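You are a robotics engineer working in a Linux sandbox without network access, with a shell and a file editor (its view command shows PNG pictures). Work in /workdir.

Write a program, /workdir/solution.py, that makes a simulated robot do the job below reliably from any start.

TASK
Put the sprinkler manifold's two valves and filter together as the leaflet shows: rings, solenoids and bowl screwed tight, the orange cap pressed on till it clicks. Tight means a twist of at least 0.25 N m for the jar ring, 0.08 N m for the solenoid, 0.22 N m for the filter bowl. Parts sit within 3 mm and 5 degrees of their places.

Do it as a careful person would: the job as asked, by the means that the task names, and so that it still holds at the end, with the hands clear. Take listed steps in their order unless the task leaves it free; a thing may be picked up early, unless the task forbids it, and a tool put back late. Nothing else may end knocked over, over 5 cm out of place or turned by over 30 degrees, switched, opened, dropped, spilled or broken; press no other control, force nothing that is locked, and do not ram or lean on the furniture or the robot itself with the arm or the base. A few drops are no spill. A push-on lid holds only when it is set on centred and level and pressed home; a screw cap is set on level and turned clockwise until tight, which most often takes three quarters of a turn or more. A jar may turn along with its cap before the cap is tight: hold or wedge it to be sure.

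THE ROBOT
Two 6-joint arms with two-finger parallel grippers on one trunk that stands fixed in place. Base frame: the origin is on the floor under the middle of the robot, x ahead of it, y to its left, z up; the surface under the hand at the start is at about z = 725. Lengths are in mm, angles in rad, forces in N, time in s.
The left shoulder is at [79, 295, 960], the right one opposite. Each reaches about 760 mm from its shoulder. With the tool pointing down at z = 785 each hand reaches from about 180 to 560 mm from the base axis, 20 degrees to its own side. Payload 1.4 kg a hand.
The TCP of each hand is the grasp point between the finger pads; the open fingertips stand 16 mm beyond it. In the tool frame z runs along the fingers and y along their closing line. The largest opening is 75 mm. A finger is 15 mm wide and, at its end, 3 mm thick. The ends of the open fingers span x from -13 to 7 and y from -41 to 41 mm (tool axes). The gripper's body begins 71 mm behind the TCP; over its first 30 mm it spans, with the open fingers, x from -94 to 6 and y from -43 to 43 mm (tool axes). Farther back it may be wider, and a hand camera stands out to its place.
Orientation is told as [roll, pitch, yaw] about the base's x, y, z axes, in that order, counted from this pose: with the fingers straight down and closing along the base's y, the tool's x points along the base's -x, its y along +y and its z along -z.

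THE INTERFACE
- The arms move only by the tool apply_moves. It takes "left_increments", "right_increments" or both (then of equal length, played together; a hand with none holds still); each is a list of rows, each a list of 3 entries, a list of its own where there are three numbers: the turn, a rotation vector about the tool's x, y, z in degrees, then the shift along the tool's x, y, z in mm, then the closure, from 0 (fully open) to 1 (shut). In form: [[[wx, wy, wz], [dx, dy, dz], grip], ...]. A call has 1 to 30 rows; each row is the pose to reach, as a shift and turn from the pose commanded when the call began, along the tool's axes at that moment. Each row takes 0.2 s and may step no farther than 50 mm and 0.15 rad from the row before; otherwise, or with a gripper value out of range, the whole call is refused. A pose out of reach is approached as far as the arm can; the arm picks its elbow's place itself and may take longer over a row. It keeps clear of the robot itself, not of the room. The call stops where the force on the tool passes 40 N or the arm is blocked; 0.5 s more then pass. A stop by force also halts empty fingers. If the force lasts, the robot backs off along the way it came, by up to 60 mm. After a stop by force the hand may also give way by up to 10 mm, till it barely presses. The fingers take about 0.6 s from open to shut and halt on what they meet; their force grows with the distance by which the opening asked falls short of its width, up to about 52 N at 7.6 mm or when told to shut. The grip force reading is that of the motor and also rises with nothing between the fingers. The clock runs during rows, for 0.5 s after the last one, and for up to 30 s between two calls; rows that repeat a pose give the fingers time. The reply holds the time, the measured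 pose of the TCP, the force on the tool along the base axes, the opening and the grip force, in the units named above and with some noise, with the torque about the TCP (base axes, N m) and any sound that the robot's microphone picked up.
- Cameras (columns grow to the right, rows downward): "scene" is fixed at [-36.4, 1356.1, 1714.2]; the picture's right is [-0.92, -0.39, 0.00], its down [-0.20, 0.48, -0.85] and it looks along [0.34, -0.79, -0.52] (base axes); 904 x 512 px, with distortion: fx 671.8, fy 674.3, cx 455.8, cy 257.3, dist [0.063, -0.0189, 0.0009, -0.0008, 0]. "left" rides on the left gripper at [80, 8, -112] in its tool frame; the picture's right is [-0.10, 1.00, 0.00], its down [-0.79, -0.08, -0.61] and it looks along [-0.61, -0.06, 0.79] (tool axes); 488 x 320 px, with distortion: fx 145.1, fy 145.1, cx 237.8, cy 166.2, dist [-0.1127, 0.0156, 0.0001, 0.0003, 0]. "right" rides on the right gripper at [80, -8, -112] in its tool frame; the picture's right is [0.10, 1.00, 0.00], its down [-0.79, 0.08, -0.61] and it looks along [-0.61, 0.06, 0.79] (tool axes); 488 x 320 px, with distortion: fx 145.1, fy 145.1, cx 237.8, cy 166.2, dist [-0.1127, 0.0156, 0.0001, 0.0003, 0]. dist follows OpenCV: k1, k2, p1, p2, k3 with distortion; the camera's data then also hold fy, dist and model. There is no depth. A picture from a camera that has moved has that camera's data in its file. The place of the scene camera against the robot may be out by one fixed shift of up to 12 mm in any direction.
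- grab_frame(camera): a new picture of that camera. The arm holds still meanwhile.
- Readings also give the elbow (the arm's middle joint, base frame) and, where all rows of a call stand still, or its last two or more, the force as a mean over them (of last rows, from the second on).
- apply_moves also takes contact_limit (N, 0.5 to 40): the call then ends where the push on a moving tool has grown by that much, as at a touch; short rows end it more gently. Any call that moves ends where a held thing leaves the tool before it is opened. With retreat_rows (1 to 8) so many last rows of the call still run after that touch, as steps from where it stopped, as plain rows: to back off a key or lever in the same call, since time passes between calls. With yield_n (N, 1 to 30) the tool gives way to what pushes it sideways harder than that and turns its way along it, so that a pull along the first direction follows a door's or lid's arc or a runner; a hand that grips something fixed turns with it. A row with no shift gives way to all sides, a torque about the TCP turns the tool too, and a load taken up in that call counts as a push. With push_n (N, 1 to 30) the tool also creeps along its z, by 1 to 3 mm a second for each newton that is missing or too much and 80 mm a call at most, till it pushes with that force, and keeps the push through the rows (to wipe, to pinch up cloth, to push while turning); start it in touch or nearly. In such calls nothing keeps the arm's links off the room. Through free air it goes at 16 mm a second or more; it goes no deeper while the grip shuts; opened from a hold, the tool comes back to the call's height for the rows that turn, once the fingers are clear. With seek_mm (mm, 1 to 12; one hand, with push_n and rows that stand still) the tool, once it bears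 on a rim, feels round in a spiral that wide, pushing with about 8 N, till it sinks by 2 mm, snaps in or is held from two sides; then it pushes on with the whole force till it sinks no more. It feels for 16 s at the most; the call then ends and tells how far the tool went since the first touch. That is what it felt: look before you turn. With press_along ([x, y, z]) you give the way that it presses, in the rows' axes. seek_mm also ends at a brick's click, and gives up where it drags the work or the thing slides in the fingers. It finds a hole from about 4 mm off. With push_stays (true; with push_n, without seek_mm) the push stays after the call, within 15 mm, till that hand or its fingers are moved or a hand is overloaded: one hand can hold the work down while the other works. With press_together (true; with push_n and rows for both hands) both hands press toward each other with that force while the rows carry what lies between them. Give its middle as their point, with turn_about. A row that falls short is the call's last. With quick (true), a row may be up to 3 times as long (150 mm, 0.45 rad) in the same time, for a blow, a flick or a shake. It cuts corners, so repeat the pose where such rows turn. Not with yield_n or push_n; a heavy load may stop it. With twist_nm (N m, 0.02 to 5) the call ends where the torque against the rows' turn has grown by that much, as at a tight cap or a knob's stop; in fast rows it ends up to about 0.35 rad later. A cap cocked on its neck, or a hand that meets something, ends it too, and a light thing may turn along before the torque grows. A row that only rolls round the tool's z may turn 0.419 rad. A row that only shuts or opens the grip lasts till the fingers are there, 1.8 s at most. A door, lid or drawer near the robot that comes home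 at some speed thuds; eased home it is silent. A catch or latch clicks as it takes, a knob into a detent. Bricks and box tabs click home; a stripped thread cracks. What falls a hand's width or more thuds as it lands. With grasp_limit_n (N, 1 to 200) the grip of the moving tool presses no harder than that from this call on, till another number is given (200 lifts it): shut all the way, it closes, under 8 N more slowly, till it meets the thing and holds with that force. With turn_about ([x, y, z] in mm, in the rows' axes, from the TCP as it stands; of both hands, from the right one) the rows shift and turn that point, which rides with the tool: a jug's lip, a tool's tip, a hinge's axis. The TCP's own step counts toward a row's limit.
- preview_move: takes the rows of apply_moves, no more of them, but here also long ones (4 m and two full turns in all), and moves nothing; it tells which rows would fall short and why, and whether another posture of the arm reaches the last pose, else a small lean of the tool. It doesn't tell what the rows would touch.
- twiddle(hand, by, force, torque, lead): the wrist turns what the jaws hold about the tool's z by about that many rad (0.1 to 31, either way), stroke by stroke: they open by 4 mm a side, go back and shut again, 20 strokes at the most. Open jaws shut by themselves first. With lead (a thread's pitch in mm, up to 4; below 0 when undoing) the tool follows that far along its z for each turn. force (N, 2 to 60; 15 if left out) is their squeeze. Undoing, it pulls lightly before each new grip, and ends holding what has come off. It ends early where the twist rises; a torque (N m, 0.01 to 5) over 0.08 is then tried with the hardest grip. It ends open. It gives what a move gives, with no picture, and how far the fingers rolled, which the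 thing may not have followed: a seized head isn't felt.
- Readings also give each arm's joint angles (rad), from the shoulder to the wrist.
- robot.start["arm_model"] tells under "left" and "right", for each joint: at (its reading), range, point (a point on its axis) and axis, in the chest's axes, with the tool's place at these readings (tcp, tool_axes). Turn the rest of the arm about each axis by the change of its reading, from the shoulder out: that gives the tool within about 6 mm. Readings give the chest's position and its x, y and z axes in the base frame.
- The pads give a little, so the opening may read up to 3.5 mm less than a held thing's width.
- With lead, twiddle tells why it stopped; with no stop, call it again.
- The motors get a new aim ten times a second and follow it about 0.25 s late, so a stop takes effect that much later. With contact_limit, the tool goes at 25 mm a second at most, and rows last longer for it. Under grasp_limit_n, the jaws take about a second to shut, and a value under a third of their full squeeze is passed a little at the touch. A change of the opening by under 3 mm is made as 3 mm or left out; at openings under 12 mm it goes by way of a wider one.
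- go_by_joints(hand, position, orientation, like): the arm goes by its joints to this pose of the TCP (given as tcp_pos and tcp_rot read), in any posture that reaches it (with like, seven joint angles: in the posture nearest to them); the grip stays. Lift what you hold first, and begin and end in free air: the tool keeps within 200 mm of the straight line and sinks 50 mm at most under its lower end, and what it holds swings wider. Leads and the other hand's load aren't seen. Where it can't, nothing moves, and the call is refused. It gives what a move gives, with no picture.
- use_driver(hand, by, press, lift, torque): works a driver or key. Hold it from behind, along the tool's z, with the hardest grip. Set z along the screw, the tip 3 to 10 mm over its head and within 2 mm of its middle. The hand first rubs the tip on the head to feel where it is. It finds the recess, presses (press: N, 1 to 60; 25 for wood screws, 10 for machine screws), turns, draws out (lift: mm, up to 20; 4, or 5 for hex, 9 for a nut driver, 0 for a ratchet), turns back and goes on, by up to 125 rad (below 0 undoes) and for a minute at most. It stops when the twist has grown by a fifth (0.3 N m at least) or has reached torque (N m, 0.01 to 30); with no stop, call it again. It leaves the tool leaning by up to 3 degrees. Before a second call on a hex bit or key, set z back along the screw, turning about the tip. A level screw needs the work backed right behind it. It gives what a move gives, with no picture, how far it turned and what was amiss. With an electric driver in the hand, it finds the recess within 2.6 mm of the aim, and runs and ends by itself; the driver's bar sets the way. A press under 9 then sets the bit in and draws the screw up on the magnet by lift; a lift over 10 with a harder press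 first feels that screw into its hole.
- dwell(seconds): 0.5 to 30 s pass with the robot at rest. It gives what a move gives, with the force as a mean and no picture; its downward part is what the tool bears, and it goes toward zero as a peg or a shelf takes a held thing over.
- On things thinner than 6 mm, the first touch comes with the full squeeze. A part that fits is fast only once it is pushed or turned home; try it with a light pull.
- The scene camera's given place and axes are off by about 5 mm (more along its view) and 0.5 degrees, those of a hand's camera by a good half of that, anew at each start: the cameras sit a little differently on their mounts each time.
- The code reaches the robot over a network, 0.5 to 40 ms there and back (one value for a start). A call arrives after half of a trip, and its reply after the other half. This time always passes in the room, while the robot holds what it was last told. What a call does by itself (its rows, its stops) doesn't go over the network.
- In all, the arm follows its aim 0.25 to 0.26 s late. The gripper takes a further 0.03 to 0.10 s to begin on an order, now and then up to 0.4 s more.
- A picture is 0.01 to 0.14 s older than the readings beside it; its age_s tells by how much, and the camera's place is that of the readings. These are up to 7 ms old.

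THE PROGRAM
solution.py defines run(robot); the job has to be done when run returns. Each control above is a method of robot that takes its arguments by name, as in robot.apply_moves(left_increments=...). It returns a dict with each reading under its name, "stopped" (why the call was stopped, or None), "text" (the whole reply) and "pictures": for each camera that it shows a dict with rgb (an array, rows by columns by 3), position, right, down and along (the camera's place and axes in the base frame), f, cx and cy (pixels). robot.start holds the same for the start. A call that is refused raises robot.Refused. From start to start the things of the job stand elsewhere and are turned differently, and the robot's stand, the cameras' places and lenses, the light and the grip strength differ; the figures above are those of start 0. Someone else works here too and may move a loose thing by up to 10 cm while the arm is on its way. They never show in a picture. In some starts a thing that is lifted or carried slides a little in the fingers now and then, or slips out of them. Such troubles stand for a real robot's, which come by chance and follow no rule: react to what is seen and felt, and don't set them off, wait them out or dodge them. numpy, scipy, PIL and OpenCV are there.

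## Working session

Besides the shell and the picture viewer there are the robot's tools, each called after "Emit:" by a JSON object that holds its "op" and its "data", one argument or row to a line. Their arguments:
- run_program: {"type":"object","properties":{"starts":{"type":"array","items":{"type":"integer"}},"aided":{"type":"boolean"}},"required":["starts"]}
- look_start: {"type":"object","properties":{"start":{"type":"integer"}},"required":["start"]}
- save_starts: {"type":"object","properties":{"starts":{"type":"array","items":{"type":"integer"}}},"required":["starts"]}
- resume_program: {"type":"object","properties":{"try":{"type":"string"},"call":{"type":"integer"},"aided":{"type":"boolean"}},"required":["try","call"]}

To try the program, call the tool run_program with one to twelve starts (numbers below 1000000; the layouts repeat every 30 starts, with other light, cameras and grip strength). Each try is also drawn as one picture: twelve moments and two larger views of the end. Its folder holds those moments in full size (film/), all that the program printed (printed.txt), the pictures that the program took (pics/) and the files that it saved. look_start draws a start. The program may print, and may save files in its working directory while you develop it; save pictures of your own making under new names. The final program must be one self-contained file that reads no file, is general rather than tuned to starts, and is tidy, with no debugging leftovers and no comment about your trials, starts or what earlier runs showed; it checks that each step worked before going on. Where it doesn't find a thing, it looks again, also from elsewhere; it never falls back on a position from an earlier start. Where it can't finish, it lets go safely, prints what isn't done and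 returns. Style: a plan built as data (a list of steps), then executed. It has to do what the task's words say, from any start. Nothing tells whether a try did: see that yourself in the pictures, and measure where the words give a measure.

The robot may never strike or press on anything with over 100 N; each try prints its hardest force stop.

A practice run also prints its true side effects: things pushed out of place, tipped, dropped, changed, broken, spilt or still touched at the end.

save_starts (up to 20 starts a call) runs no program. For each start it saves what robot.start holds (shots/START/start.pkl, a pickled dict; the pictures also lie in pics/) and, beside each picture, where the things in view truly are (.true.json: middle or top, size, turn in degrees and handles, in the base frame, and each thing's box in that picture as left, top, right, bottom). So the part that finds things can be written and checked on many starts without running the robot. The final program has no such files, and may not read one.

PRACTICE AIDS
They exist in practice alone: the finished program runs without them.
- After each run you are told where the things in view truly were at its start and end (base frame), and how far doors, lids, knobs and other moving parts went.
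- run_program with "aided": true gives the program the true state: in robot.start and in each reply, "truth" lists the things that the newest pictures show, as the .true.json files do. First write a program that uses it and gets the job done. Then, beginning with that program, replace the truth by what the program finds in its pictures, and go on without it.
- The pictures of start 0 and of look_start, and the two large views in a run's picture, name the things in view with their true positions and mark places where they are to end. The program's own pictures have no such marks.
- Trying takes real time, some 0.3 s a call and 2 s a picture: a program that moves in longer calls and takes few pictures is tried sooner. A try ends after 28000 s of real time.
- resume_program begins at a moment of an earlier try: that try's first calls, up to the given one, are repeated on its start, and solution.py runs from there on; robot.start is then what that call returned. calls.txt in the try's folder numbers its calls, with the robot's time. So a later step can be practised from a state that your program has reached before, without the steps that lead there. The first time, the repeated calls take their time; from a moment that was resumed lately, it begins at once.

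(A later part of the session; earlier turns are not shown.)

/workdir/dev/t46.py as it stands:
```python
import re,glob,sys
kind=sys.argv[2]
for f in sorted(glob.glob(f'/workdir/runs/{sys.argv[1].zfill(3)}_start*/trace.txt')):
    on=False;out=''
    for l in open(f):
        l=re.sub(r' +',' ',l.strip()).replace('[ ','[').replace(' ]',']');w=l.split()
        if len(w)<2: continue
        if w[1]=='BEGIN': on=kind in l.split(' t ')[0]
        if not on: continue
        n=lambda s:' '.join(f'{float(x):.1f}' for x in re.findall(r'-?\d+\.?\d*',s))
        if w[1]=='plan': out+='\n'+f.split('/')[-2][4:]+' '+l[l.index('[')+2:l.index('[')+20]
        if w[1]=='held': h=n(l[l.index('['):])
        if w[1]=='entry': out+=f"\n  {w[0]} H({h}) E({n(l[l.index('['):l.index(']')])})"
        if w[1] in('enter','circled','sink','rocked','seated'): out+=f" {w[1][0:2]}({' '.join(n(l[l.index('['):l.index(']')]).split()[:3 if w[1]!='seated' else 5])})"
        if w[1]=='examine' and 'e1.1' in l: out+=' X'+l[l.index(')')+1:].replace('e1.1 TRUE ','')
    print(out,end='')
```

View /workdir/tmp/a.jpg

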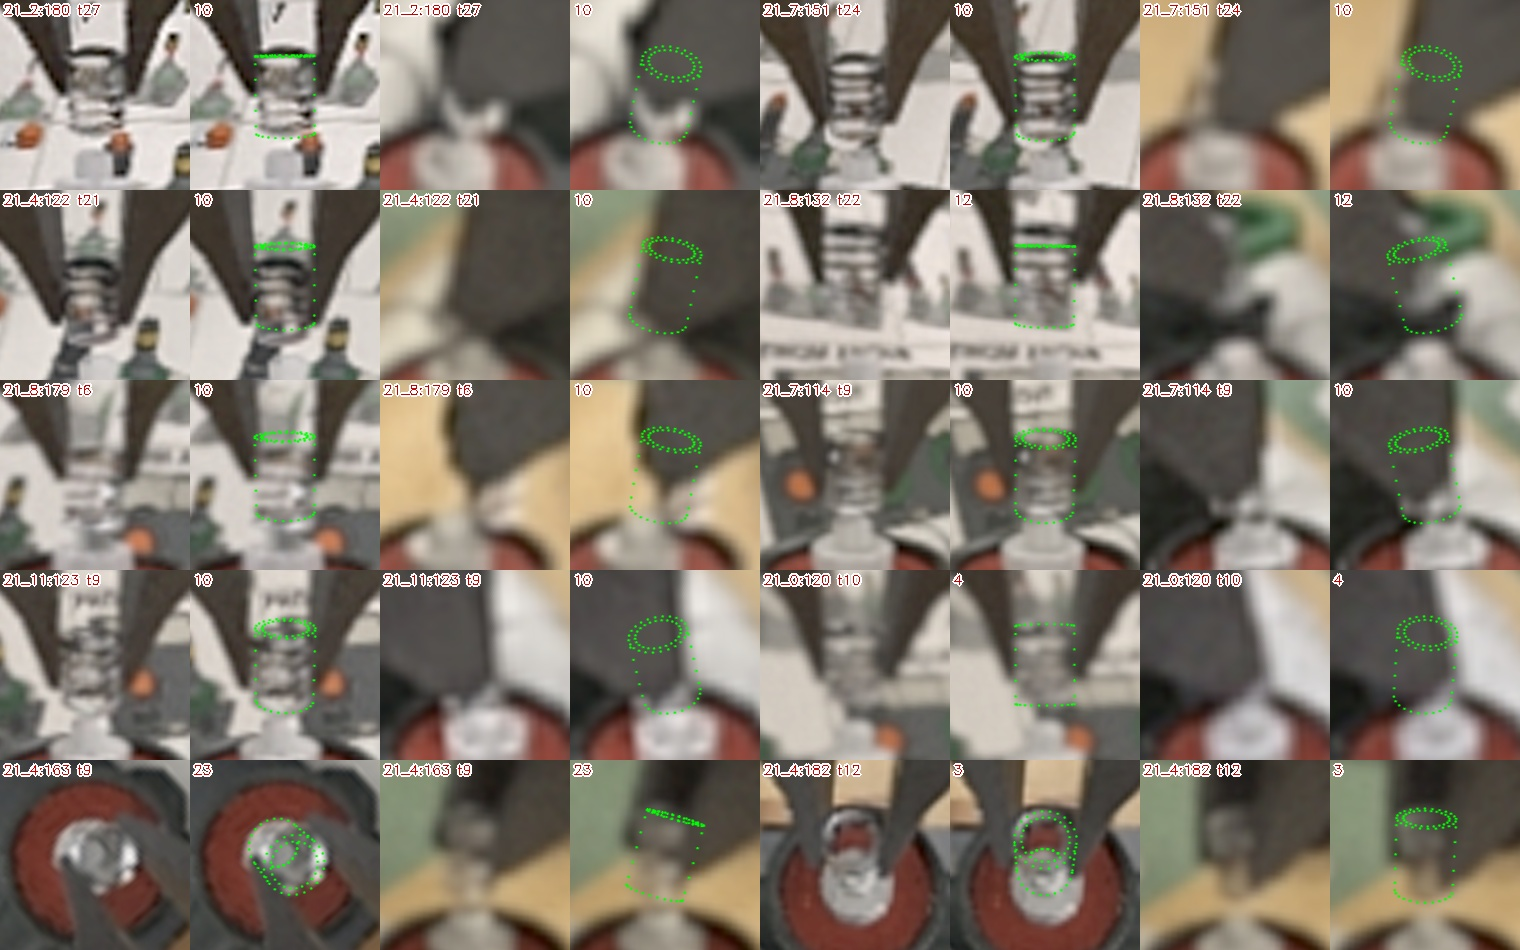

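```bash
cd /workdir/dev; for k in diaphragm bonnet 'jar ring' solenoid; do echo "== $k"; python t46.py 21 "$k" | grep -v "^start.*, *$" | awk '{printf "%s", $0; if ($0 !~ /^start/) printf "\n"}' | sed 's/E([^)]*)//; s/start//' | cut -c1-210; done; grep -h -B1 -A0 "shut" ../runs/021_start{2,7,4,8}/trace.txt | grep "shut 1[23]"
```

```text
== diaphragm

  55 H(-1.2 0.8 -0.8 3.0 3.0)  en(-0.2 0.1 36.2) si(-0.7 -0.4 34.9) se(-1.0 0.4 34.9 0.5 0.2) X t1 q0.37 sh0.51 t0 err(-0.7,-0.5,-0.6)
  91 H(-0.1 0.2 -0.5 3.0 3.0)  en(-0.5 0.6 36.6) si(-0.5 1.1 35.7) se(-0.2 0.6 36.5 -0.1 -0.4) X t0 q0.27 sh0.44 t0 err(-0.1,0.3,-0.5)
  57 H(0.4 1.0 -0.5 3.0 3.0)  en(0.1 0.0 38.3) si(-0.2 -0.2 37.0) ro(0.6 -0.4 34.9) se(-2.8 0.3 33.4 13.1 -6.8) X t1 q0.43 sh0.55 t0 err(-0.3,-0.7,-0.7)
  93 H(-0.5 -0.4 -0.3 4.0 4.0)  en(0.9 -0.4 38.0) si(1.4 -0.4 35.7) se(-1.8 0.2 37.7 1.9 1.2) X t0 q0.04 sh0.51 t0 err(-0.3,-0.4,-0.6)
  56 H(-0.7 -0.4 -0.5 8.0 3.0)  en(1.5 0.8 38.4) si(1.7 0.9 37.3) ro(5.5 0.6 37.5) ro(5.5 0.8 38.5)
  68 H(-1.0 -2.2 -2.7 3.0 6.0)  en(0.2 0.9 38.2) si(-0.0 1.0 34.7) se(-1.2 1.2 39.1 2.1 0.1)
  80 H(-2.3 -1.2 2.0 1.0 9.0)  en(0.6 1.3 39.9) ci(2.2 0.0 40.9)
  90 H(-1.9 -1.2 0.3 3.0 5.0)  en(0.6 0.5 38.8) si(1.6 1.7 37.6) ro(5.6 1.3 38.6) ro(5.4 1.1 38.9)
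  102 H(-3.6 -1.9 0.3 4.0 6.0)  en(1.2 0.3 38.1) si(0.2 1.0 35.1) se(2.6 1.3 39.8 -9.1 -3.4)
  114 H(-6.1 -0.8 0.0 8.0 5.0)  en(-0.5 -0.5 38.1) si(-0.1 -0.7 35.1) se(-1.2 1.9 37.4 -0.0 -0.3) X t1 q0.19 sh0.63 t0 err(-5.4,-3.0,-0.6)
  149 H(-5.1 -1.3 0.8 4.0 4.0)  en(1.4 0.8 39.9) ci(1.5 0.5 39.5) si(1.6 0.1 38.6) ro(1.5 -0.6 35.3) se(0.4 -0.3 35.2 -0.3 1.1) X t0 q0.46 sh0.57 t0 err(-5.9,-2.4,-0.6)
  57 H(-1.0 0.4 -1.1 3.0 3.0)  en(0.8 0.6 36.3) si(0.2 -0.3 34.7) se(-0.4 -0.5 35.0 -0.1 -0.8) X t1 q0.07 sh0.51 t0 err(-0.5,-0.1,-1.0)
  54 H(0.3 0.8 -0.4 3.0 3.0)  en(1.7 0.1 35.8) si(1.7 0.1 35.0) se(0.3 -0.6 34.9 -0.1 0.3) X t1 q0.18 sh0.61 t0 err(-0.8,-0.3,-0.8)
  57 H(0.5 0.4 -1.1 3.0 4.0)  en(2.4 -0.8 36.4) si(2.1 -1.0 35.2) se(1.9 -1.4 35.4 -0.3 0.1) X t0 q0.38 sh0.50 t0 err(-0.6,-0.1,-0.7)
  91 H(-0.8 0.7 -0.3 3.0 4.0)  en(-0.5 0.7 36.7) si(-1.0 0.5 35.0) se(-0.4 0.4 35.1 0.2 0.0) X t0 q0.48 sh0.53 t0 err(-0.4,0.2,-0.7)
  56 H(0.3 2.1 -0.2 4.0 4.0)  en(0.0 0.6 36.0) si(0.6 1.5 34.9) se(-0.6 -0.7 35.4 -0.3 -0.4) X t1 q0.43 sh0.52 t0 err(-0.3,0.2,-0.7)
  86 H(0.8 -0.2 -0.6 4.0 4.0)  en(0.1 0.2 35.9) si(0.7 -0.3 35.3) se(-1.8 -1.5 35.9 8.8 5.5) X t1 q0.29 sh0.55 t0 err(0.3,0.2,-0.6)
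  56 H(0.3 0.0 -0.7 8.0 4.0)  en(2.3 -1.5 40.5) ci(1.6 -1.6 40.3)
  66 H(1.0 0.4 -1.1 3.0 2.0)  en(2.9 -0.3 39.6) si(2.6 -1.3 38.9) ro(2.0 -1.4 36.4) se(0.9 -0.8 37.8 0.5 0.7) X t1 q0.10 sh0.54 t0 err(0.3,0.1,0.3)
  101 H(-0.9 0.2 -1.1 3.0 3.0)  en(-0.3 0.1 35.6) si(-0.5 -0.1 34.3) se(-0.1 0.5 35.8 0.3 0.2) X t0 q0.24 sh0.50 t0 err(-0.9,-0.3,-0.9)
== bonnet

  217 H(1.0 -0.3 -1.2 3.0 3.0)  en(0.3 -0.7 45.3) si(0.1 -0.8 44.5) se(-5.3 2.4 45.1 15.1 -5.5) X t0 q0.24 sh0.50 t0 err(-0.4,-1.0,-0.5)
  252 H(0.5 -0.1 -0.4 3.0 3.0)  en(-0.7 -1.1 44.8) si(-0.6 -1.3 44.6) se(-4.4 3.0 45.2 12.5 -8.0) X t1 q0.20 sh0.45 t0 err(0.4,0.7,-1.1)
  201 H(0.7 -0.2 -0.4 3.0 3.0)  en(1.2 -0.6 45.9) si(0.7 -1.2 45.5) se(2.4 -0.8 45.5 -0.4 0.8) X t1 q0.27 sh0.54 t0 err(-0.3,-0.2,-0.9)
  234 H(-0.5 0.3 0.5 3.0 3.0)  en(0.6 -0.8 46.1) si(0.5 -0.9 45.8) se(0.8 -0.7 46.7 -0.0 0.5) X t1 q0.21 sh0.54 t0 err(-0.6,-0.5,-0.8)
  248 H(-5.5 -1.5 0.1 4.0 4.0)  en(0.8 0.8 46.0) si(0.8 0.6 45.5) se(1.3 1.1 45.5 -0.9 0.1) X t0 q0.27 sh0.55 t0 err(-5.7,-2.9,-0.6)
  207 H(0.7 -0.6 -0.7 3.0 3.0)  en(1.0 -0.3 47.8) ci(0.3 0.3 46.2) si(0.1 -0.2 45.6) se(0.8 -0.8 45.9 0.5 -0.2) X t0 q0.22 sh0.49 t0 err(-1.0,-0.6,-0.4)
  276 H(-1.1 0.3 -0.7 3.0 3.0)  en(-0.6 -1.1 45.0) si(-0.7 -1.2 44.7) se(0.1 0.3 43.9 0.3 -0.1) X t1 q0.19 sh0.50 t0 err(-0.7,0.4,-0.8)
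  258 H(-0.1 -0.1 0.2 4.0 4.0)  en(0.2 0.9 45.6) si(0.1 0.4 45.1) se(0.8 0.0 45.5 -0.2 0.2) X t0 q0.21 sh0.48 t0 err(-0.5,-0.6,-0.4)
  289 H(-0.0 -0.6 -0.9 3.0 3.0)  en(-0.4 -0.8 44.5) si(-0.4 -0.7 44.3) se(-4.9 3.1 45.1 13.4 -7.9) X t1 q0.21 sh0.48 t0 err(-0.1,-0.2,-0.7)
== jar ring

0 'left', 45, 8.4, [  285 H(0.9 -0.8 -0.5 6.0 8.0)  en(2.3 -0.3 56.5) si(0.9 -0.1 47.4) se(1.7 -0.1 48.1 -0.2 -0.3) X t0 q0.58 sh0.38 t0 err(-0.7,0.3,-0.7) X t1 q0.71 sh0.51 t0 err(0.0,-0.1,-0.1)
0 'left', 50, 9.1, [  406 H(-0.7 -0.6 0.1 6.0 5.0)  en(0.1 0.5 55.5) si(0.2 0.9 47.7) se(-0.2 -0.6 48.9 -0.5 0.1) X t1 q0.54 sh0.39 t0 err(-0.3,0.6,-0.3) X t1 q0.74 sh0.48 t0 err(3.0,2.2,-0.8)
11 'left', 45, 8.4, [  269 H(0.3 0.1 -4.0 5.0 5.0)  en(2.9 -0.3 58.4) ci(2.1 -0.7 58.6)
  279 H(1.3 -0.0 -6.4 4.0 15.0)  en(6.3 -2.8 62.5) ci(1.7 -1.1 56.6) si(5.5 -1.6 55.0) ro(1.0 -1.4 43.8) se(-1.0 0.2 47.7 2.8 0.2) X t0 q0.58 sh0.45 t0 err(-0.5,-1.0,-1.3) X t1 q0.77 sh0.53 t0 err(0.4,0.8,-0.6)
11 'left', 40, 8.4, [  393 H(0.5 -0.1 -0.5 6.0 5.0)  en(0.2 0.7 53.7) si(0.4 1.5 46.9) se(0.4 -0.0 47.9 -0.3 -0.2) X t0 q0.54 sh0.49 t0 err(0.5,-0.2,-0.9) X t1 q0.72 sh0.52 t0 err(21.4,6.3,-0.6)
7 'left', 45, 8.4, [  309 H(-0.2 -0.7 -5.5 6.0 5.0)  en(1.5 0.3 57.3) si(2.5 -0.9 51.5) ro(2.2 -2.3 48.2) se(2.5 -1.3 49.4 -0.2 0.7) X t0 q0.58 sh0.40 t0 err(-1.0,-0.8,-0.7) X t1 q0.76 sh0.48 t0 err(-2.4,2.0,-0
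7 'left', 45, 8.4, [  426 H(-1.5 0.9 0.4 5.0 5.0)  en(0.7 0.7 55.4) si(0.1 1.6 47.7) se(-0.4 0.0 48.4 -0.8 0.1) X t1 q0.52 sh0.46 t0 err(-0.3,1.3,-1.7) X t1 q0.71 sh0.47 t0 err(3.1,3.2,-0.8)
8 'left', 45, 8.4, [  324 H(-0.0 -0.2 -5.1 6.0 5.0)  en(2.7 0.4 57.4) ci(1.9 -0.6 57.1) si(2.0 -0.3 49.7) ro(2.1 -0.8 46.7) se(1.4 0.4 52.5 -2.4 0.9)
  338 H(-0.2 -0.4 -0.0 4.0 5.0)  en(2.7 0.4 58.3) ci(2.7 0.2 57.6)
  348 H(-0.7 -1.2 -0.4 1.0 1.0)  en(-0.6 1.1 55.6) si(-0.8 0.6 47.2) se(-0.5 -0.3 49.1 0.0 0.0) X t0 q0.58 sh0.40 t0 err(-0.7,-0.7,-1.0) X t1 q0.71 sh0.51 t0 err(-0.3,0.3,-0.4)
8 'left', 50, 9.1, [  470 H(0.1 -0.1 -1.4 6.0 5.0)  en(1.4 0.0 55.2) si(-1.1 1.2 45.8) se(-0.8 -0.0 48.5 0.7 -0.2) X t1 q0.52 sh0.46 t0 err(-0.6,-0.1,-0.9) X t1 q0.73 sh0.45 t0 err(4.8,2.1,-0.6)
== solenoid

  583 H(17.8 6.0 -3.8 0.0 1.0)  en(0.1 0.8 102.2) si(0.7 -0.5 89.6) se(0.5 0.2 90.2 -0.3 0.4) X t0 q0.01 sh0.52 t0 err(17.3,5.4,-3.7) X t2 q0.44 sh0.61 t0 err(17.4,5.5,-3.8)
11 'right', 100, 22.7  613 H(2.5 2.7 -3.5 1.0 1.0)  en(0.2 -0.8 102.5) si(1.9 -1.2 90.9) ro(1.0 -1.9 88.4) se(0.7 -0.3 88.8 -0.1 0.3) X t0 q-0.03 sh0.51 t0 err(2.6,4.0,-3.8) X t2 q0.42 sh0.58 t0 err(1.6,3.8,-3.
  717 H(4.1 3.4 -3.4 0.0 1.0)  en(0.4 -0.1 101.3) si(0.9 0.3 89.5) se(0.7 0.6 89.0 -0.3 -0.3) X t0 q0.44 sh0.48 t0 err(3.0,2.6,-4.3) X t2 q0.39 sh0.49 t0 err(15.4,8.2,-4.0)
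8 'right', -50, 22.3
171 shut 13.1 13.6 13.4
203 shut 12.8 13.6 13.0
105 shut 13.1 13.6 14.7
140 shut 13.1 13.6 15.3
112 shut 13.0 13.6 15.3
153 shut 13.0 13.6 12.7
121 shut 12.9 13.6 12.3
168 shut 12.9 13.6 15.4
```

```bash
cd /workdir; ls; wc -l src/*.py; cat src/a_geometry.py src/e_arm.py
```

```text
dev
pics
runs
shots
solution.py
src
start0
tmp
   118 src/a_geometry.py
   145 src/b_shapes.py
   133 src/c_model.py
   156 src/d_vision.py
   301 src/e_arm.py
   304 src/f_bench.py
   280 src/g_finding.py
   254 src/h_plan.py
   159 src/i_skills.py
   314 src/j_fitting.py
   173 src/k_job.py
  2337 total
"""Put the sprinkler manifold together: two valves and a filter, in the order of the leaflet.

The board and the manifold are the landmarks: every hand picture is fitted to their model, which
calibrates the soft arms as they work. All parts are bodies of revolution. Each is found in the
pictures, stood up or passed to the other hand by way of the bench where need be, set in its
place, screwed or pressed home, and looked at again.

Lengths are in mm and angles in rad; poses are 4 x 4 matrices in the frame of the bench.
"""
from contextlib import suppress
from dataclasses import dataclass, field, replace
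from functools import cache
from itertools import islice, product

import cv2
import numpy as np
from scipy.ndimage import minimum_filter1d
from scipy.spatial import KDTree
from scipy.spatial.transform import Rotation


class Trouble(Exception):
    """A step has gone wrong; it may be tried again."""


class Missing(Trouble):
    """A part is nowhere to be seen."""


class Slipped(Trouble):
    """A part has left the fingers."""


# ---------------------------------------------------------------- geometry

X, Y, Z = EYE = np.eye(3)
DEG = np.pi / 180


def norm(v):
    return np.sqrt(np.einsum("...i,...i", v, v))


def unit(v):
    return v / (norm(v)[..., None] + 1e-12)


def grid(*axes):
    """All combinations of the values, one array for each axis."""
    return [a.ravel() for a in np.meshgrid(*axes, indexing="ij")]


def turn(axis, angle):
    """Rotation matrices about one unit axis."""
    k, angle = np.cross(EYE, axis), np.asarray(angle)[..., None, None]
    return EYE + np.sin(angle) * k + (1 - np.cos(angle)) * (k @ k)


def rotvec(rotation):
    return Rotation.from_matrix(rotation).as_rotvec()


def frame(rotation=EYE, place=(0, 0, 0)):
    pose = np.zeros(np.broadcast_shapes(np.shape(rotation)[:-2], np.shape(place)[:-1]) + (4, 4))
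    pose[..., :3, :3], pose[..., :3, 3], pose[..., 3, 3] = rotation, place, 1
    return pose


def shift(x=0, y=0, z=0):
    return frame(EYE, np.stack(np.broadcast_arrays(x, y, z), -1))


def moved(pose, offset):
    return frame(pose[..., :3, :3], pose[..., :3, 3] + offset)


def inverse(pose):
    back = np.swapaxes(pose[..., :3, :3], -1, -2)
    return frame(back, -(back @ pose[..., :3, 3:])[..., 0])


def carry(pose, points):
    """Points given in a frame, in the frame's parent; many poses take a list of points each."""
    place = pose[:3, 3] if pose.ndim == 2 else pose[..., None, :3, 3]
    return np.asarray(points, float) @ np.swapaxes(pose[..., :3, :3], -1, -2) + place


def twist(x, centre=np.zeros(3)):
    """The motion that turns by x[:3] about the centre and shifts by x[3:]."""
    rotation = Rotation.from_rotvec(x[..., :3]).as_matrix()
    return frame(rotation, centre - rotation @ centre + x[..., 3:])


def untwist(motion, centre):
    return np.r_[rotvec(motion[:3, :3]), carry(motion, centre) - centre]


def along(axis, place=(0, 0, 0)):
    """Frames whose z is the axis."""
    heading = np.arctan2(axis[..., 1], axis[..., 0])
    return frame(turn(Z, heading) @ turn(Y, np.arccos(np.clip(axis[..., 2], -1, 1))), place)


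def angle_between(a, b):
    return np.arccos(np.clip((a * b).sum(-1), -1, 1))


def spread(turns, shifts, axes=EYE):
    """The covariance of a twist, from its deviations about and along some axes."""
    sigma = np.r_[np.broadcast_to(turns, 3), np.broadcast_to(shifts, 3)]
    root = np.kron(np.eye(2), axes) * sigma
    return root @ root.T


def between(a, b, count):
    """Evenly spaced poses after a, up to b."""
    share = np.arange(1, count + 1)[:, None] / count
    return twist(share * untwist(b @ inverse(a), a[:3, 3]), a[:3, 3]) @ a
# ---------------------------------------------------------------- the arms

SIDES = {"left": 1, "right": -1}
FINGERS_DOWN = np.diag([-1., 1, -1])
# Each joint: where it sits on the link before, its axis and its angle at a reading of zero.
LINKS = [((0, 0, 0), Z, 0), ((20, 0, 0), Y, 0), ((0, 0, 264), Y, -np.pi / 2),
         ((245, 0, 60), Y, -np.pi / 2), ((0, 0, -74), X, 0), ((0, 0, 0), Z, 0)]
FLANGE = frame(FINGERS_DOWN, (-44, 0, -166.3))
MASSES = [(1, (0, 0, 132), 1.4), (2, (120, 0, 50), 1.), (3, (20, 0, -50), .45),
          (4, (0, 0, -30), .4), (5, (-5, 0, -80), .7)]
LOWEST = np.array([-2.5, -1.535, .55, -1.535, -1.535, -2.059])
HIGHEST = np.array([2.5, 2.059, 3.054, 1.535, 1.535, 2.059])
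STIFFNESS = np.array([500, 350, 500, 25, 12, 30])      # N m/rad
FULL_OPENING = 75
# A finger along the tool's z: (z, its edge toward -x, its thickness). Its other edge is at x = 6.5.
FINGER = np.array([(-58, -75, 22.6), (-48, -65, 22.6), (-32, -48.5, 15.1), (-12, -30, 6.5),
                   (2, -16.5, 3.9), (16, -6, 2)])
# The fingers' and the motor's outline as the hand's camera sees it: (x, y from the pad, z).
FINGER_OUTLINE = [[(-52.7, 2.5, -36.2), (-34.1, 1.2, -16.2), (-17.8, -.1, .8), (-5.3, -.4, 12.8)],
                  [(7, 1.8, 13.3), (6.9, 3.9, 1.8), (6.7, 6.5, -12.2), (6.5, 15.1, -32.2),
                   (6.5, 22.6, -50.2), (7.9, 22.6, -62.2)]]
MOTOR_OUTLINE = [(-43.4, 28.9, -97.2), (-39.9, 27.9, -132.2)]
FINGER_SHAPES = [Box((-75, 7), (0, 24 * s), (-60, 15), BLACK, slopes=[((-.72, 0, .69), 15.5), ((0, .95 * s, .3), 7)])
                 for s in (1, -1)]
PALM = [(Box((-94, 8), (-48, 48), (-90, -58), BLACK), frame()),
        (Lathe([(0, -270, BLACK), (31, -270), (31, -84), (0, -84)]), shift(-44)),
        (Box((0, 106), (-24, 24), (-160, -118), BLACK), frame())]


def link_frames(angles, shoulder):
    """The frames of the six links and of the tool."""
    frames = [shoulder]
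    for i, (place, axis, zero) in enumerate(LINKS):
        frames.append(frames[-1] @ frame(turn(axis, angles[..., i] + zero), place))
    return frames[1:] + [frames[-1] @ FLANGE]


def joint_angles(tool, shoulder):
    """The angles that put the tool at a pose; NaN out of reach."""
    wrist = inverse(shoulder) @ tool @ inverse(FLANGE)
    x, y, z = np.moveaxis(wrist[..., :3, 3], -1, 0)
    swing = np.arctan2(y, x)
    rest = turn(Z, -swing) @ wrist[..., :3, :3]
    pitch = np.arctan2(rest[..., 0, 2], rest[..., 2, 2])
    out, up = np.hypot(x, y) - 20 + 74 * np.sin(pitch), z + 74 * np.cos(pitch)
    upper, lower = 264, np.hypot(245, 60)
    cosine = (out ** 2 + up ** 2 - upper ** 2 - lower ** 2) / (2 * upper * lower)
    bend = np.where(abs(cosine) < 1, np.arccos(np.clip(cosine, -1, 1)), np.nan)
    lift = np.arctan2(out, up) - np.arctan2(lower * np.sin(bend), upper + lower * cosine)
    elbow = bend + np.arctan2(60, 245)
    return np.stack([swing, lift, elbow, (pitch - lift - elbow + 2 * np.pi) % (2 * np.pi) - np.pi,
                     np.arcsin(np.clip(-rest[..., 1, 2], -1, 1)),
                     np.arctan2(rest[..., 1, 0], rest[..., 1, 1])], -1)


def gravity_torques(angles):
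    frames = link_frames(np.nan_to_num(angles), frame())
    torques = np.zeros(np.shape(angles))
    for link, place, mass in MASSES:
        centre = (frames[link] @ np.r_[place, 1])[..., :3]
        for j in range(1, link + 1):
            lever, axis = centre - frames[j][..., :3, 3], frames[j][..., :3, :3] @ LINKS[j][1]
            torques[..., j] += 9.81e-3 * mass * (lever[..., 0] * axis[..., 1] - lever[..., 1] * axis[..., 0])
    return torques


def slack(angles):
    """The least distance of the joints from their limits; -1 out of reach."""
    return np.nan_to_num(np.minimum(angles - LOWEST, HIGHEST - angles).min(-1), nan=-1)


def tool_pose(place, heading=0., tilt=0.):
    """The fingers point down, then are tilted up toward the heading."""
    return frame(turn(Z, heading) @ turn(Y, -np.asarray(tilt)) @ FINGERS_DOWN, place)


def finger_balls(opening):
    """Balls (x, y, z, radius) that stand for the two fingers."""
    balls = []
    for z in (14.8, 10, 4, -3, -11, -20, -30, -41, -52):
        edge, thick = (np.interp(z, FINGER[:, 0], FINGER[:, i]) for i in (1, 2))
        radius = min(thick / 2, 4)
        count = int((6.5 - edge) / (radius + 5)) + 2
        for x, y in product(np.linspace(edge + radius, 6.5 - radius, count), {radius, thick - radius}):
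            balls += [(x, s * (opening / 2 + y), z, radius) for s in (1, -1)]
    return np.array(balls)


def hand_balls(opening):
    """Balls for the fingers, the palm, the motor, the camera and its bracket."""
    palm = np.stack(grid(np.linspace(-86, -2, 7), np.linspace(-40, 40, 6), (-76, -95), [9]), 1)
    motor = np.stack(grid([-44], [0], (-115, -140, -166), [36]), 1)
    camera = np.stack(grid((76, 88, 100), (-18, -6, 6, 18), (-110, -122, -134), [6]), 1)
    bracket = np.stack(grid((0, 20, 40, 60), [0], [-135], [17]), 1)
    return np.vstack([finger_balls(opening), palm, motor, camera, bracket])


class Calibration:
    """Where a hand's camera truly is, given the joints' readings: a Kalman filter over the errors
    of the shoulder's place, of the joints' zeros, their sag and their play, and of the camera's seat."""
    BASE, ZERO, SAG, PLAY, SEAT = (slice(i, i + 6) for i in range(0, 30, 6))

    def __init__(self, shoulder, mount):
        self.shoulder, self.mount = shoulder, mount
        self.sigma = np.r_[[.8 * DEG] * 3, 18, 18, 5, [1.7 * DEG] * 6, np.array([.01, .3, .3, .6, .6, .6]) * DEG,
                           np.array([.07, .08, .1, .2, .2, .15]) * DEG, [.4 * DEG] * 3, 2, 2, 3.5]
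        self.state, self.covariance = np.zeros(30), np.diag(self.sigma ** 2)

    def ends(self, state):
        return self.shoulder @ twist(state[..., self.BASE]), twist(state[..., self.SEAT]) @ self.mount

    def bent(self, angles, state):
        angles = angles + state[..., self.ZERO] + state[..., self.PLAY]
        return angles + state[..., self.SAG] * gravity_torques(angles)

    def camera(self, angles, state=None):
        state = self.state if state is None else state
        shoulder, seat = self.ends(state)
        return link_frames(self.bent(angles, state), shoulder)[-1] @ seat

    def angles(self, camera):
        """The readings at which the camera is at a pose."""
        shoulder, seat = self.ends(self.state)
        true = joint_angles(camera @ inverse(seat), shoulder)
        return true - self.state[self.ZERO] - self.state[self.PLAY] - self.state[self.SAG] * gravity_torques(true)

    def travel(self, change):
        """What was known of the joints' play fades as they move."""
        kept = np.ones(30)
        kept[self.PLAY] = np.exp(-abs(change) / .05 - norm(change) / .5)
        self.state *= kept
        self.covariance = self.covariance * np.outer(kept, kept) + np.diag((1 - kept ** 2) * self.sigma ** 2)

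    def loosen(self, play):
        """The board may have slid on the table."""
        self.covariance[self.BASE, self.BASE] += spread((0, 0, play / 600), (play, play, 0))

    def slopes(self, angles):
        """How the camera twists about its own place with each error."""
        here, steps = self.camera(angles), self.sigma * 1e-3
        there = self.camera(angles, self.state + np.diag(steps))
        return np.c_[rotvec(there[:, :3, :3] @ here[:3, :3].T), there[:, :3, 3] - here[:3, 3]].T / steps

    def doubt(self, angles):
        slopes = self.slopes(angles)
        return slopes @ self.covariance @ slopes.T

    def learn(self, angles, camera, noise):
        before = self.state
        for _ in range(3):
            here, slopes = self.camera(angles), self.slopes(angles)
            gain = self.covariance @ slopes.T @ np.linalg.inv(slopes @ self.covariance @ slopes.T + noise)
            miss = untwist(camera @ inverse(here), here[:3, 3]) + slopes @ (self.state - before)
            self.state = before + gain @ miss
        covariance = self.covariance - gain @ slopes @ self.covariance
        self.covariance = (covariance + covariance.T) / 2


class Arm:
    """One arm, moved in true poses of its tool."""

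    def __init__(self, robot, hand):
        self.robot, self.hand, self.side = robot, hand, SIDES[hand]
        self.shoulder = shift(*np.add(robot.start["chest position"], (60, 300 * self.side, 0)))
        self.reply = robot.start
        self.command = self.reading
        self.readings = joint_angles(self.reading, self.shoulder)
        self.mount = inverse(self.reading) @ View(robot.start["pictures"][hand]).pose
        self.calibration = Calibration(self.shoulder, self.mount)
        self.closure, self.adrift = 0., True
        self.part = self.width = None   # what is held, and the opening with which
        self.hold = self.taken = None   # the held part's pose in the tool's frame, as seen and as gripped

    def __getitem__(self, name):
        return self.reply[f"{self.hand}_{name}"]

    @property
    def reading(self):
        return frame(Rotation.from_euler("xyz", self["tcp_rot"]).as_matrix() @ FINGERS_DOWN, self["tcp_pos"])

    @property
    def pose(self):
        return self.tool_at(self.readings)

    @property
    def aim(self):
        return self.tool_at(joint_angles(self.command, self.shoulder))

    def tool_at(self, angles):
        return self.calibration.camera(angles) @ inverse(self.mount)

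    def angles_for(self, tool):
        return self.calibration.angles(tool @ self.mount)

    def bodies(self, tool):
        half = self["opening"] / 2
        return placed(tool, PALM + [(shape, shift(y=s * half)) for shape, s in zip(FINGER_SHAPES, (1, -1))])

    def link_balls(self, angles):
        """Centres of balls of about 40 mm radius along the arm, from the elbow to the wrist."""
        frames = link_frames(angles, self.shoulder)
        return np.concatenate([carry(frames[2], [(x, 0, 55) for x in range(0, 250, 49)]),
                               carry(frames[3], [(20, 0, -40), (40, 0, -74)])], -2)

    def take_in(self, reply):
        self.reply = reply
        angles = joint_angles(self.reading, self.shoulder)
        self.calibration.travel(angles - self.readings)
        self.readings = angles

    def go_by_joints(self, command):
        """The only move that sets the commanded pose outright."""
        orientation = Rotation.from_matrix(command[:3, :3] @ FINGERS_DOWN).as_euler("xyz")
        self.take_in(self.robot.go_by_joints(hand=self.hand, position=command[:3, 3].tolist(),
                                             orientation=orientation.tolist()))
        self.command, self.adrift = command, False

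    def play(self, commands, **options):
        """Run through poses as the robot reads them; tell whether the arm got to the end."""
        for first in range(0, len(commands), 30):
            steps = inverse(self.command) @ commands[first:first + 30]
            rows = [[(rotvec(s[:3, :3]) / DEG).tolist(), s[:3, 3].tolist(), self.closure] for s in steps]
            self.take_in(self.robot.apply_moves(**{self.hand + "_increments": rows}, **options))
            stopped = self.reply["stopped"] or ""
            stopped and note("stopped", self.hand, stopped)  #dbg
            self.command = self.reading if stopped else commands[first + len(steps) - 1]
            if self.part and (self["opening"] < self.width / 3 or "left the tool" in stopped):
                part, self.part = self.part, None
                part.pose = self.pose @ self.hold
                raise Slipped(f"the {part.kind.name} slipped out of the fingers")
            if stopped:
                return False
        return True

    def follow(self, path, pace=30, **options):
        """Run along a list of joint readings, at most pace mm a row, starting and ending gently."""
        pace = np.repeat(np.broadcast_to(pace, len(path)), 12)
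        path = np.vstack([joint_angles(self.command, self.shoulder), path])
        if slack(path[1:]).min() < -.03 or np.isnan(path).any():
            raise Trouble("a move is out of reach")
        share = np.linspace(0, len(path) - 1, len(pace) + 1)
        path = np.stack([np.interp(share, np.arange(len(path)), a) for a in path.T], 1)
        poses = link_frames(path, self.shoulder)[-1]
        turns = norm(rotvec(poses[1:, :3, :3] @ np.swapaxes(poses[:-1, :3, :3], 1, 2)))
        rows = np.r_[0, np.cumsum(np.maximum(norm(np.diff(poses[:, :3, 3], axis=0)) / pace, turns / .11) + 1e-6)]
        speeds = np.ones(int(rows[-1]) + 2)
        speeds[[0, -1]] = .5
        marks = np.cumsum(speeds) / speeds.sum() * rows[-1]
        angles = np.stack([np.interp(marks, rows, a) for a in path.T], 1)
        return self.play(link_frames(angles, self.shoulder)[-1], **options)

    def through(self, tools, **options):
        """Run through true poses, one a row unless they are far apart."""
        angles = self.angles_for(np.asarray(tools))
        if slack(angles).min() < -.03:
            raise Trouble("a move is out of reach")
        commands = [self.command]
        for command in link_frames(angles, self.shoulder)[-1]:
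            step = untwist(command @ inverse(commands[-1]), commands[-1][:3, 3])
            commands.extend(between(commands[-1], command, int(max(norm(step[:3]) / .145, norm(step[3:]) / 40)) + 1))
        return self.play(np.array(commands[1:]), **options)

    def straight(self, tool, pace=10, **options):
        start = self.aim
        count = int(norm(tool[:3, 3] - start[:3, 3]) / 10) + 2
        return self.follow(self.angles_for(between(start, tool, count)), pace, **options)

    def give(self, angles, point, force):
        """How far the soft joints give when the hand pushes on a point with a force."""
        frames = link_frames(angles, self.shoulder)
        torques = [f[:3, :3] @ link[1] @ np.cross(point - f[:3, 3], force) for f, link in zip(frames, LINKS)]
        return np.array(torques) / 1000 / STIFFNESS

    def set_opening(self, opening):
        self.closure = float(np.clip(1 - opening / FULL_OPENING, 0, 1))
        self.play(np.array([self.command]))

    def squeeze(self, force, down_to=0):
        self.closure = 1 - down_to / FULL_OPENING
        self.play(np.array([self.command] * 2), grasp_limit_n=force)

    def find_fingers(self, views):
        """Measure the camera's place on the hand by the outline of the open fingers."""
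        lines = [np.add(line, (0, FULL_OPENING / 2, 0)) for line in FINGER_OUTLINE] + [np.array(MOTOR_OUTLINE)]
        share = np.linspace(.12, .88, 7)[:, None]
        sides = [(a * [1, s, 1], b * [1, s, 1])[::s] for line in lines for a, b in zip(line, line[1:]) for s in (1, -1)]
        points = np.vstack([a + share * (b - a) for a, b in sides])
        directions = np.repeat([unit(b - a) for a, b in sides], len(share), 0)
        colours = np.repeat([[(28, 28, 28)], [(110, 110, 100)]], len(points), 1).astype(float)
        motion = frame()
        for reach in (8, 5, 3):
            found = [Edges(v, carry(v.pose @ inverse(self.mount) @ motion, points),
                           directions @ (v.pose @ inverse(self.mount))[:3, :3].T,
                           np.full(len(points), 3.), reach, colours) for v in views]
            slopes = np.vstack([e.slopes(e.view.eye) @ np.kron(np.eye(2), e.view.pose[:3, :3]) for e in found])
            in_camera = inverse(self.mount) @ motion @ self.mount
            x, _, share_found = fit_edges(found, slopes, untwist(inverse(in_camera), np.zeros(3)),
                                          spread(.3 * DEG, 2.5) * len(views) ** -1, reach)
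            motion = self.mount @ twist(x) @ in_camera @ inverse(self.mount)
        note("fingers", self.hand, untwist(motion, np.zeros(3)) * ([57] * 3 + [1] * 3), share_found)  #dbg
        self.mount = inverse(motion) @ self.mount
```

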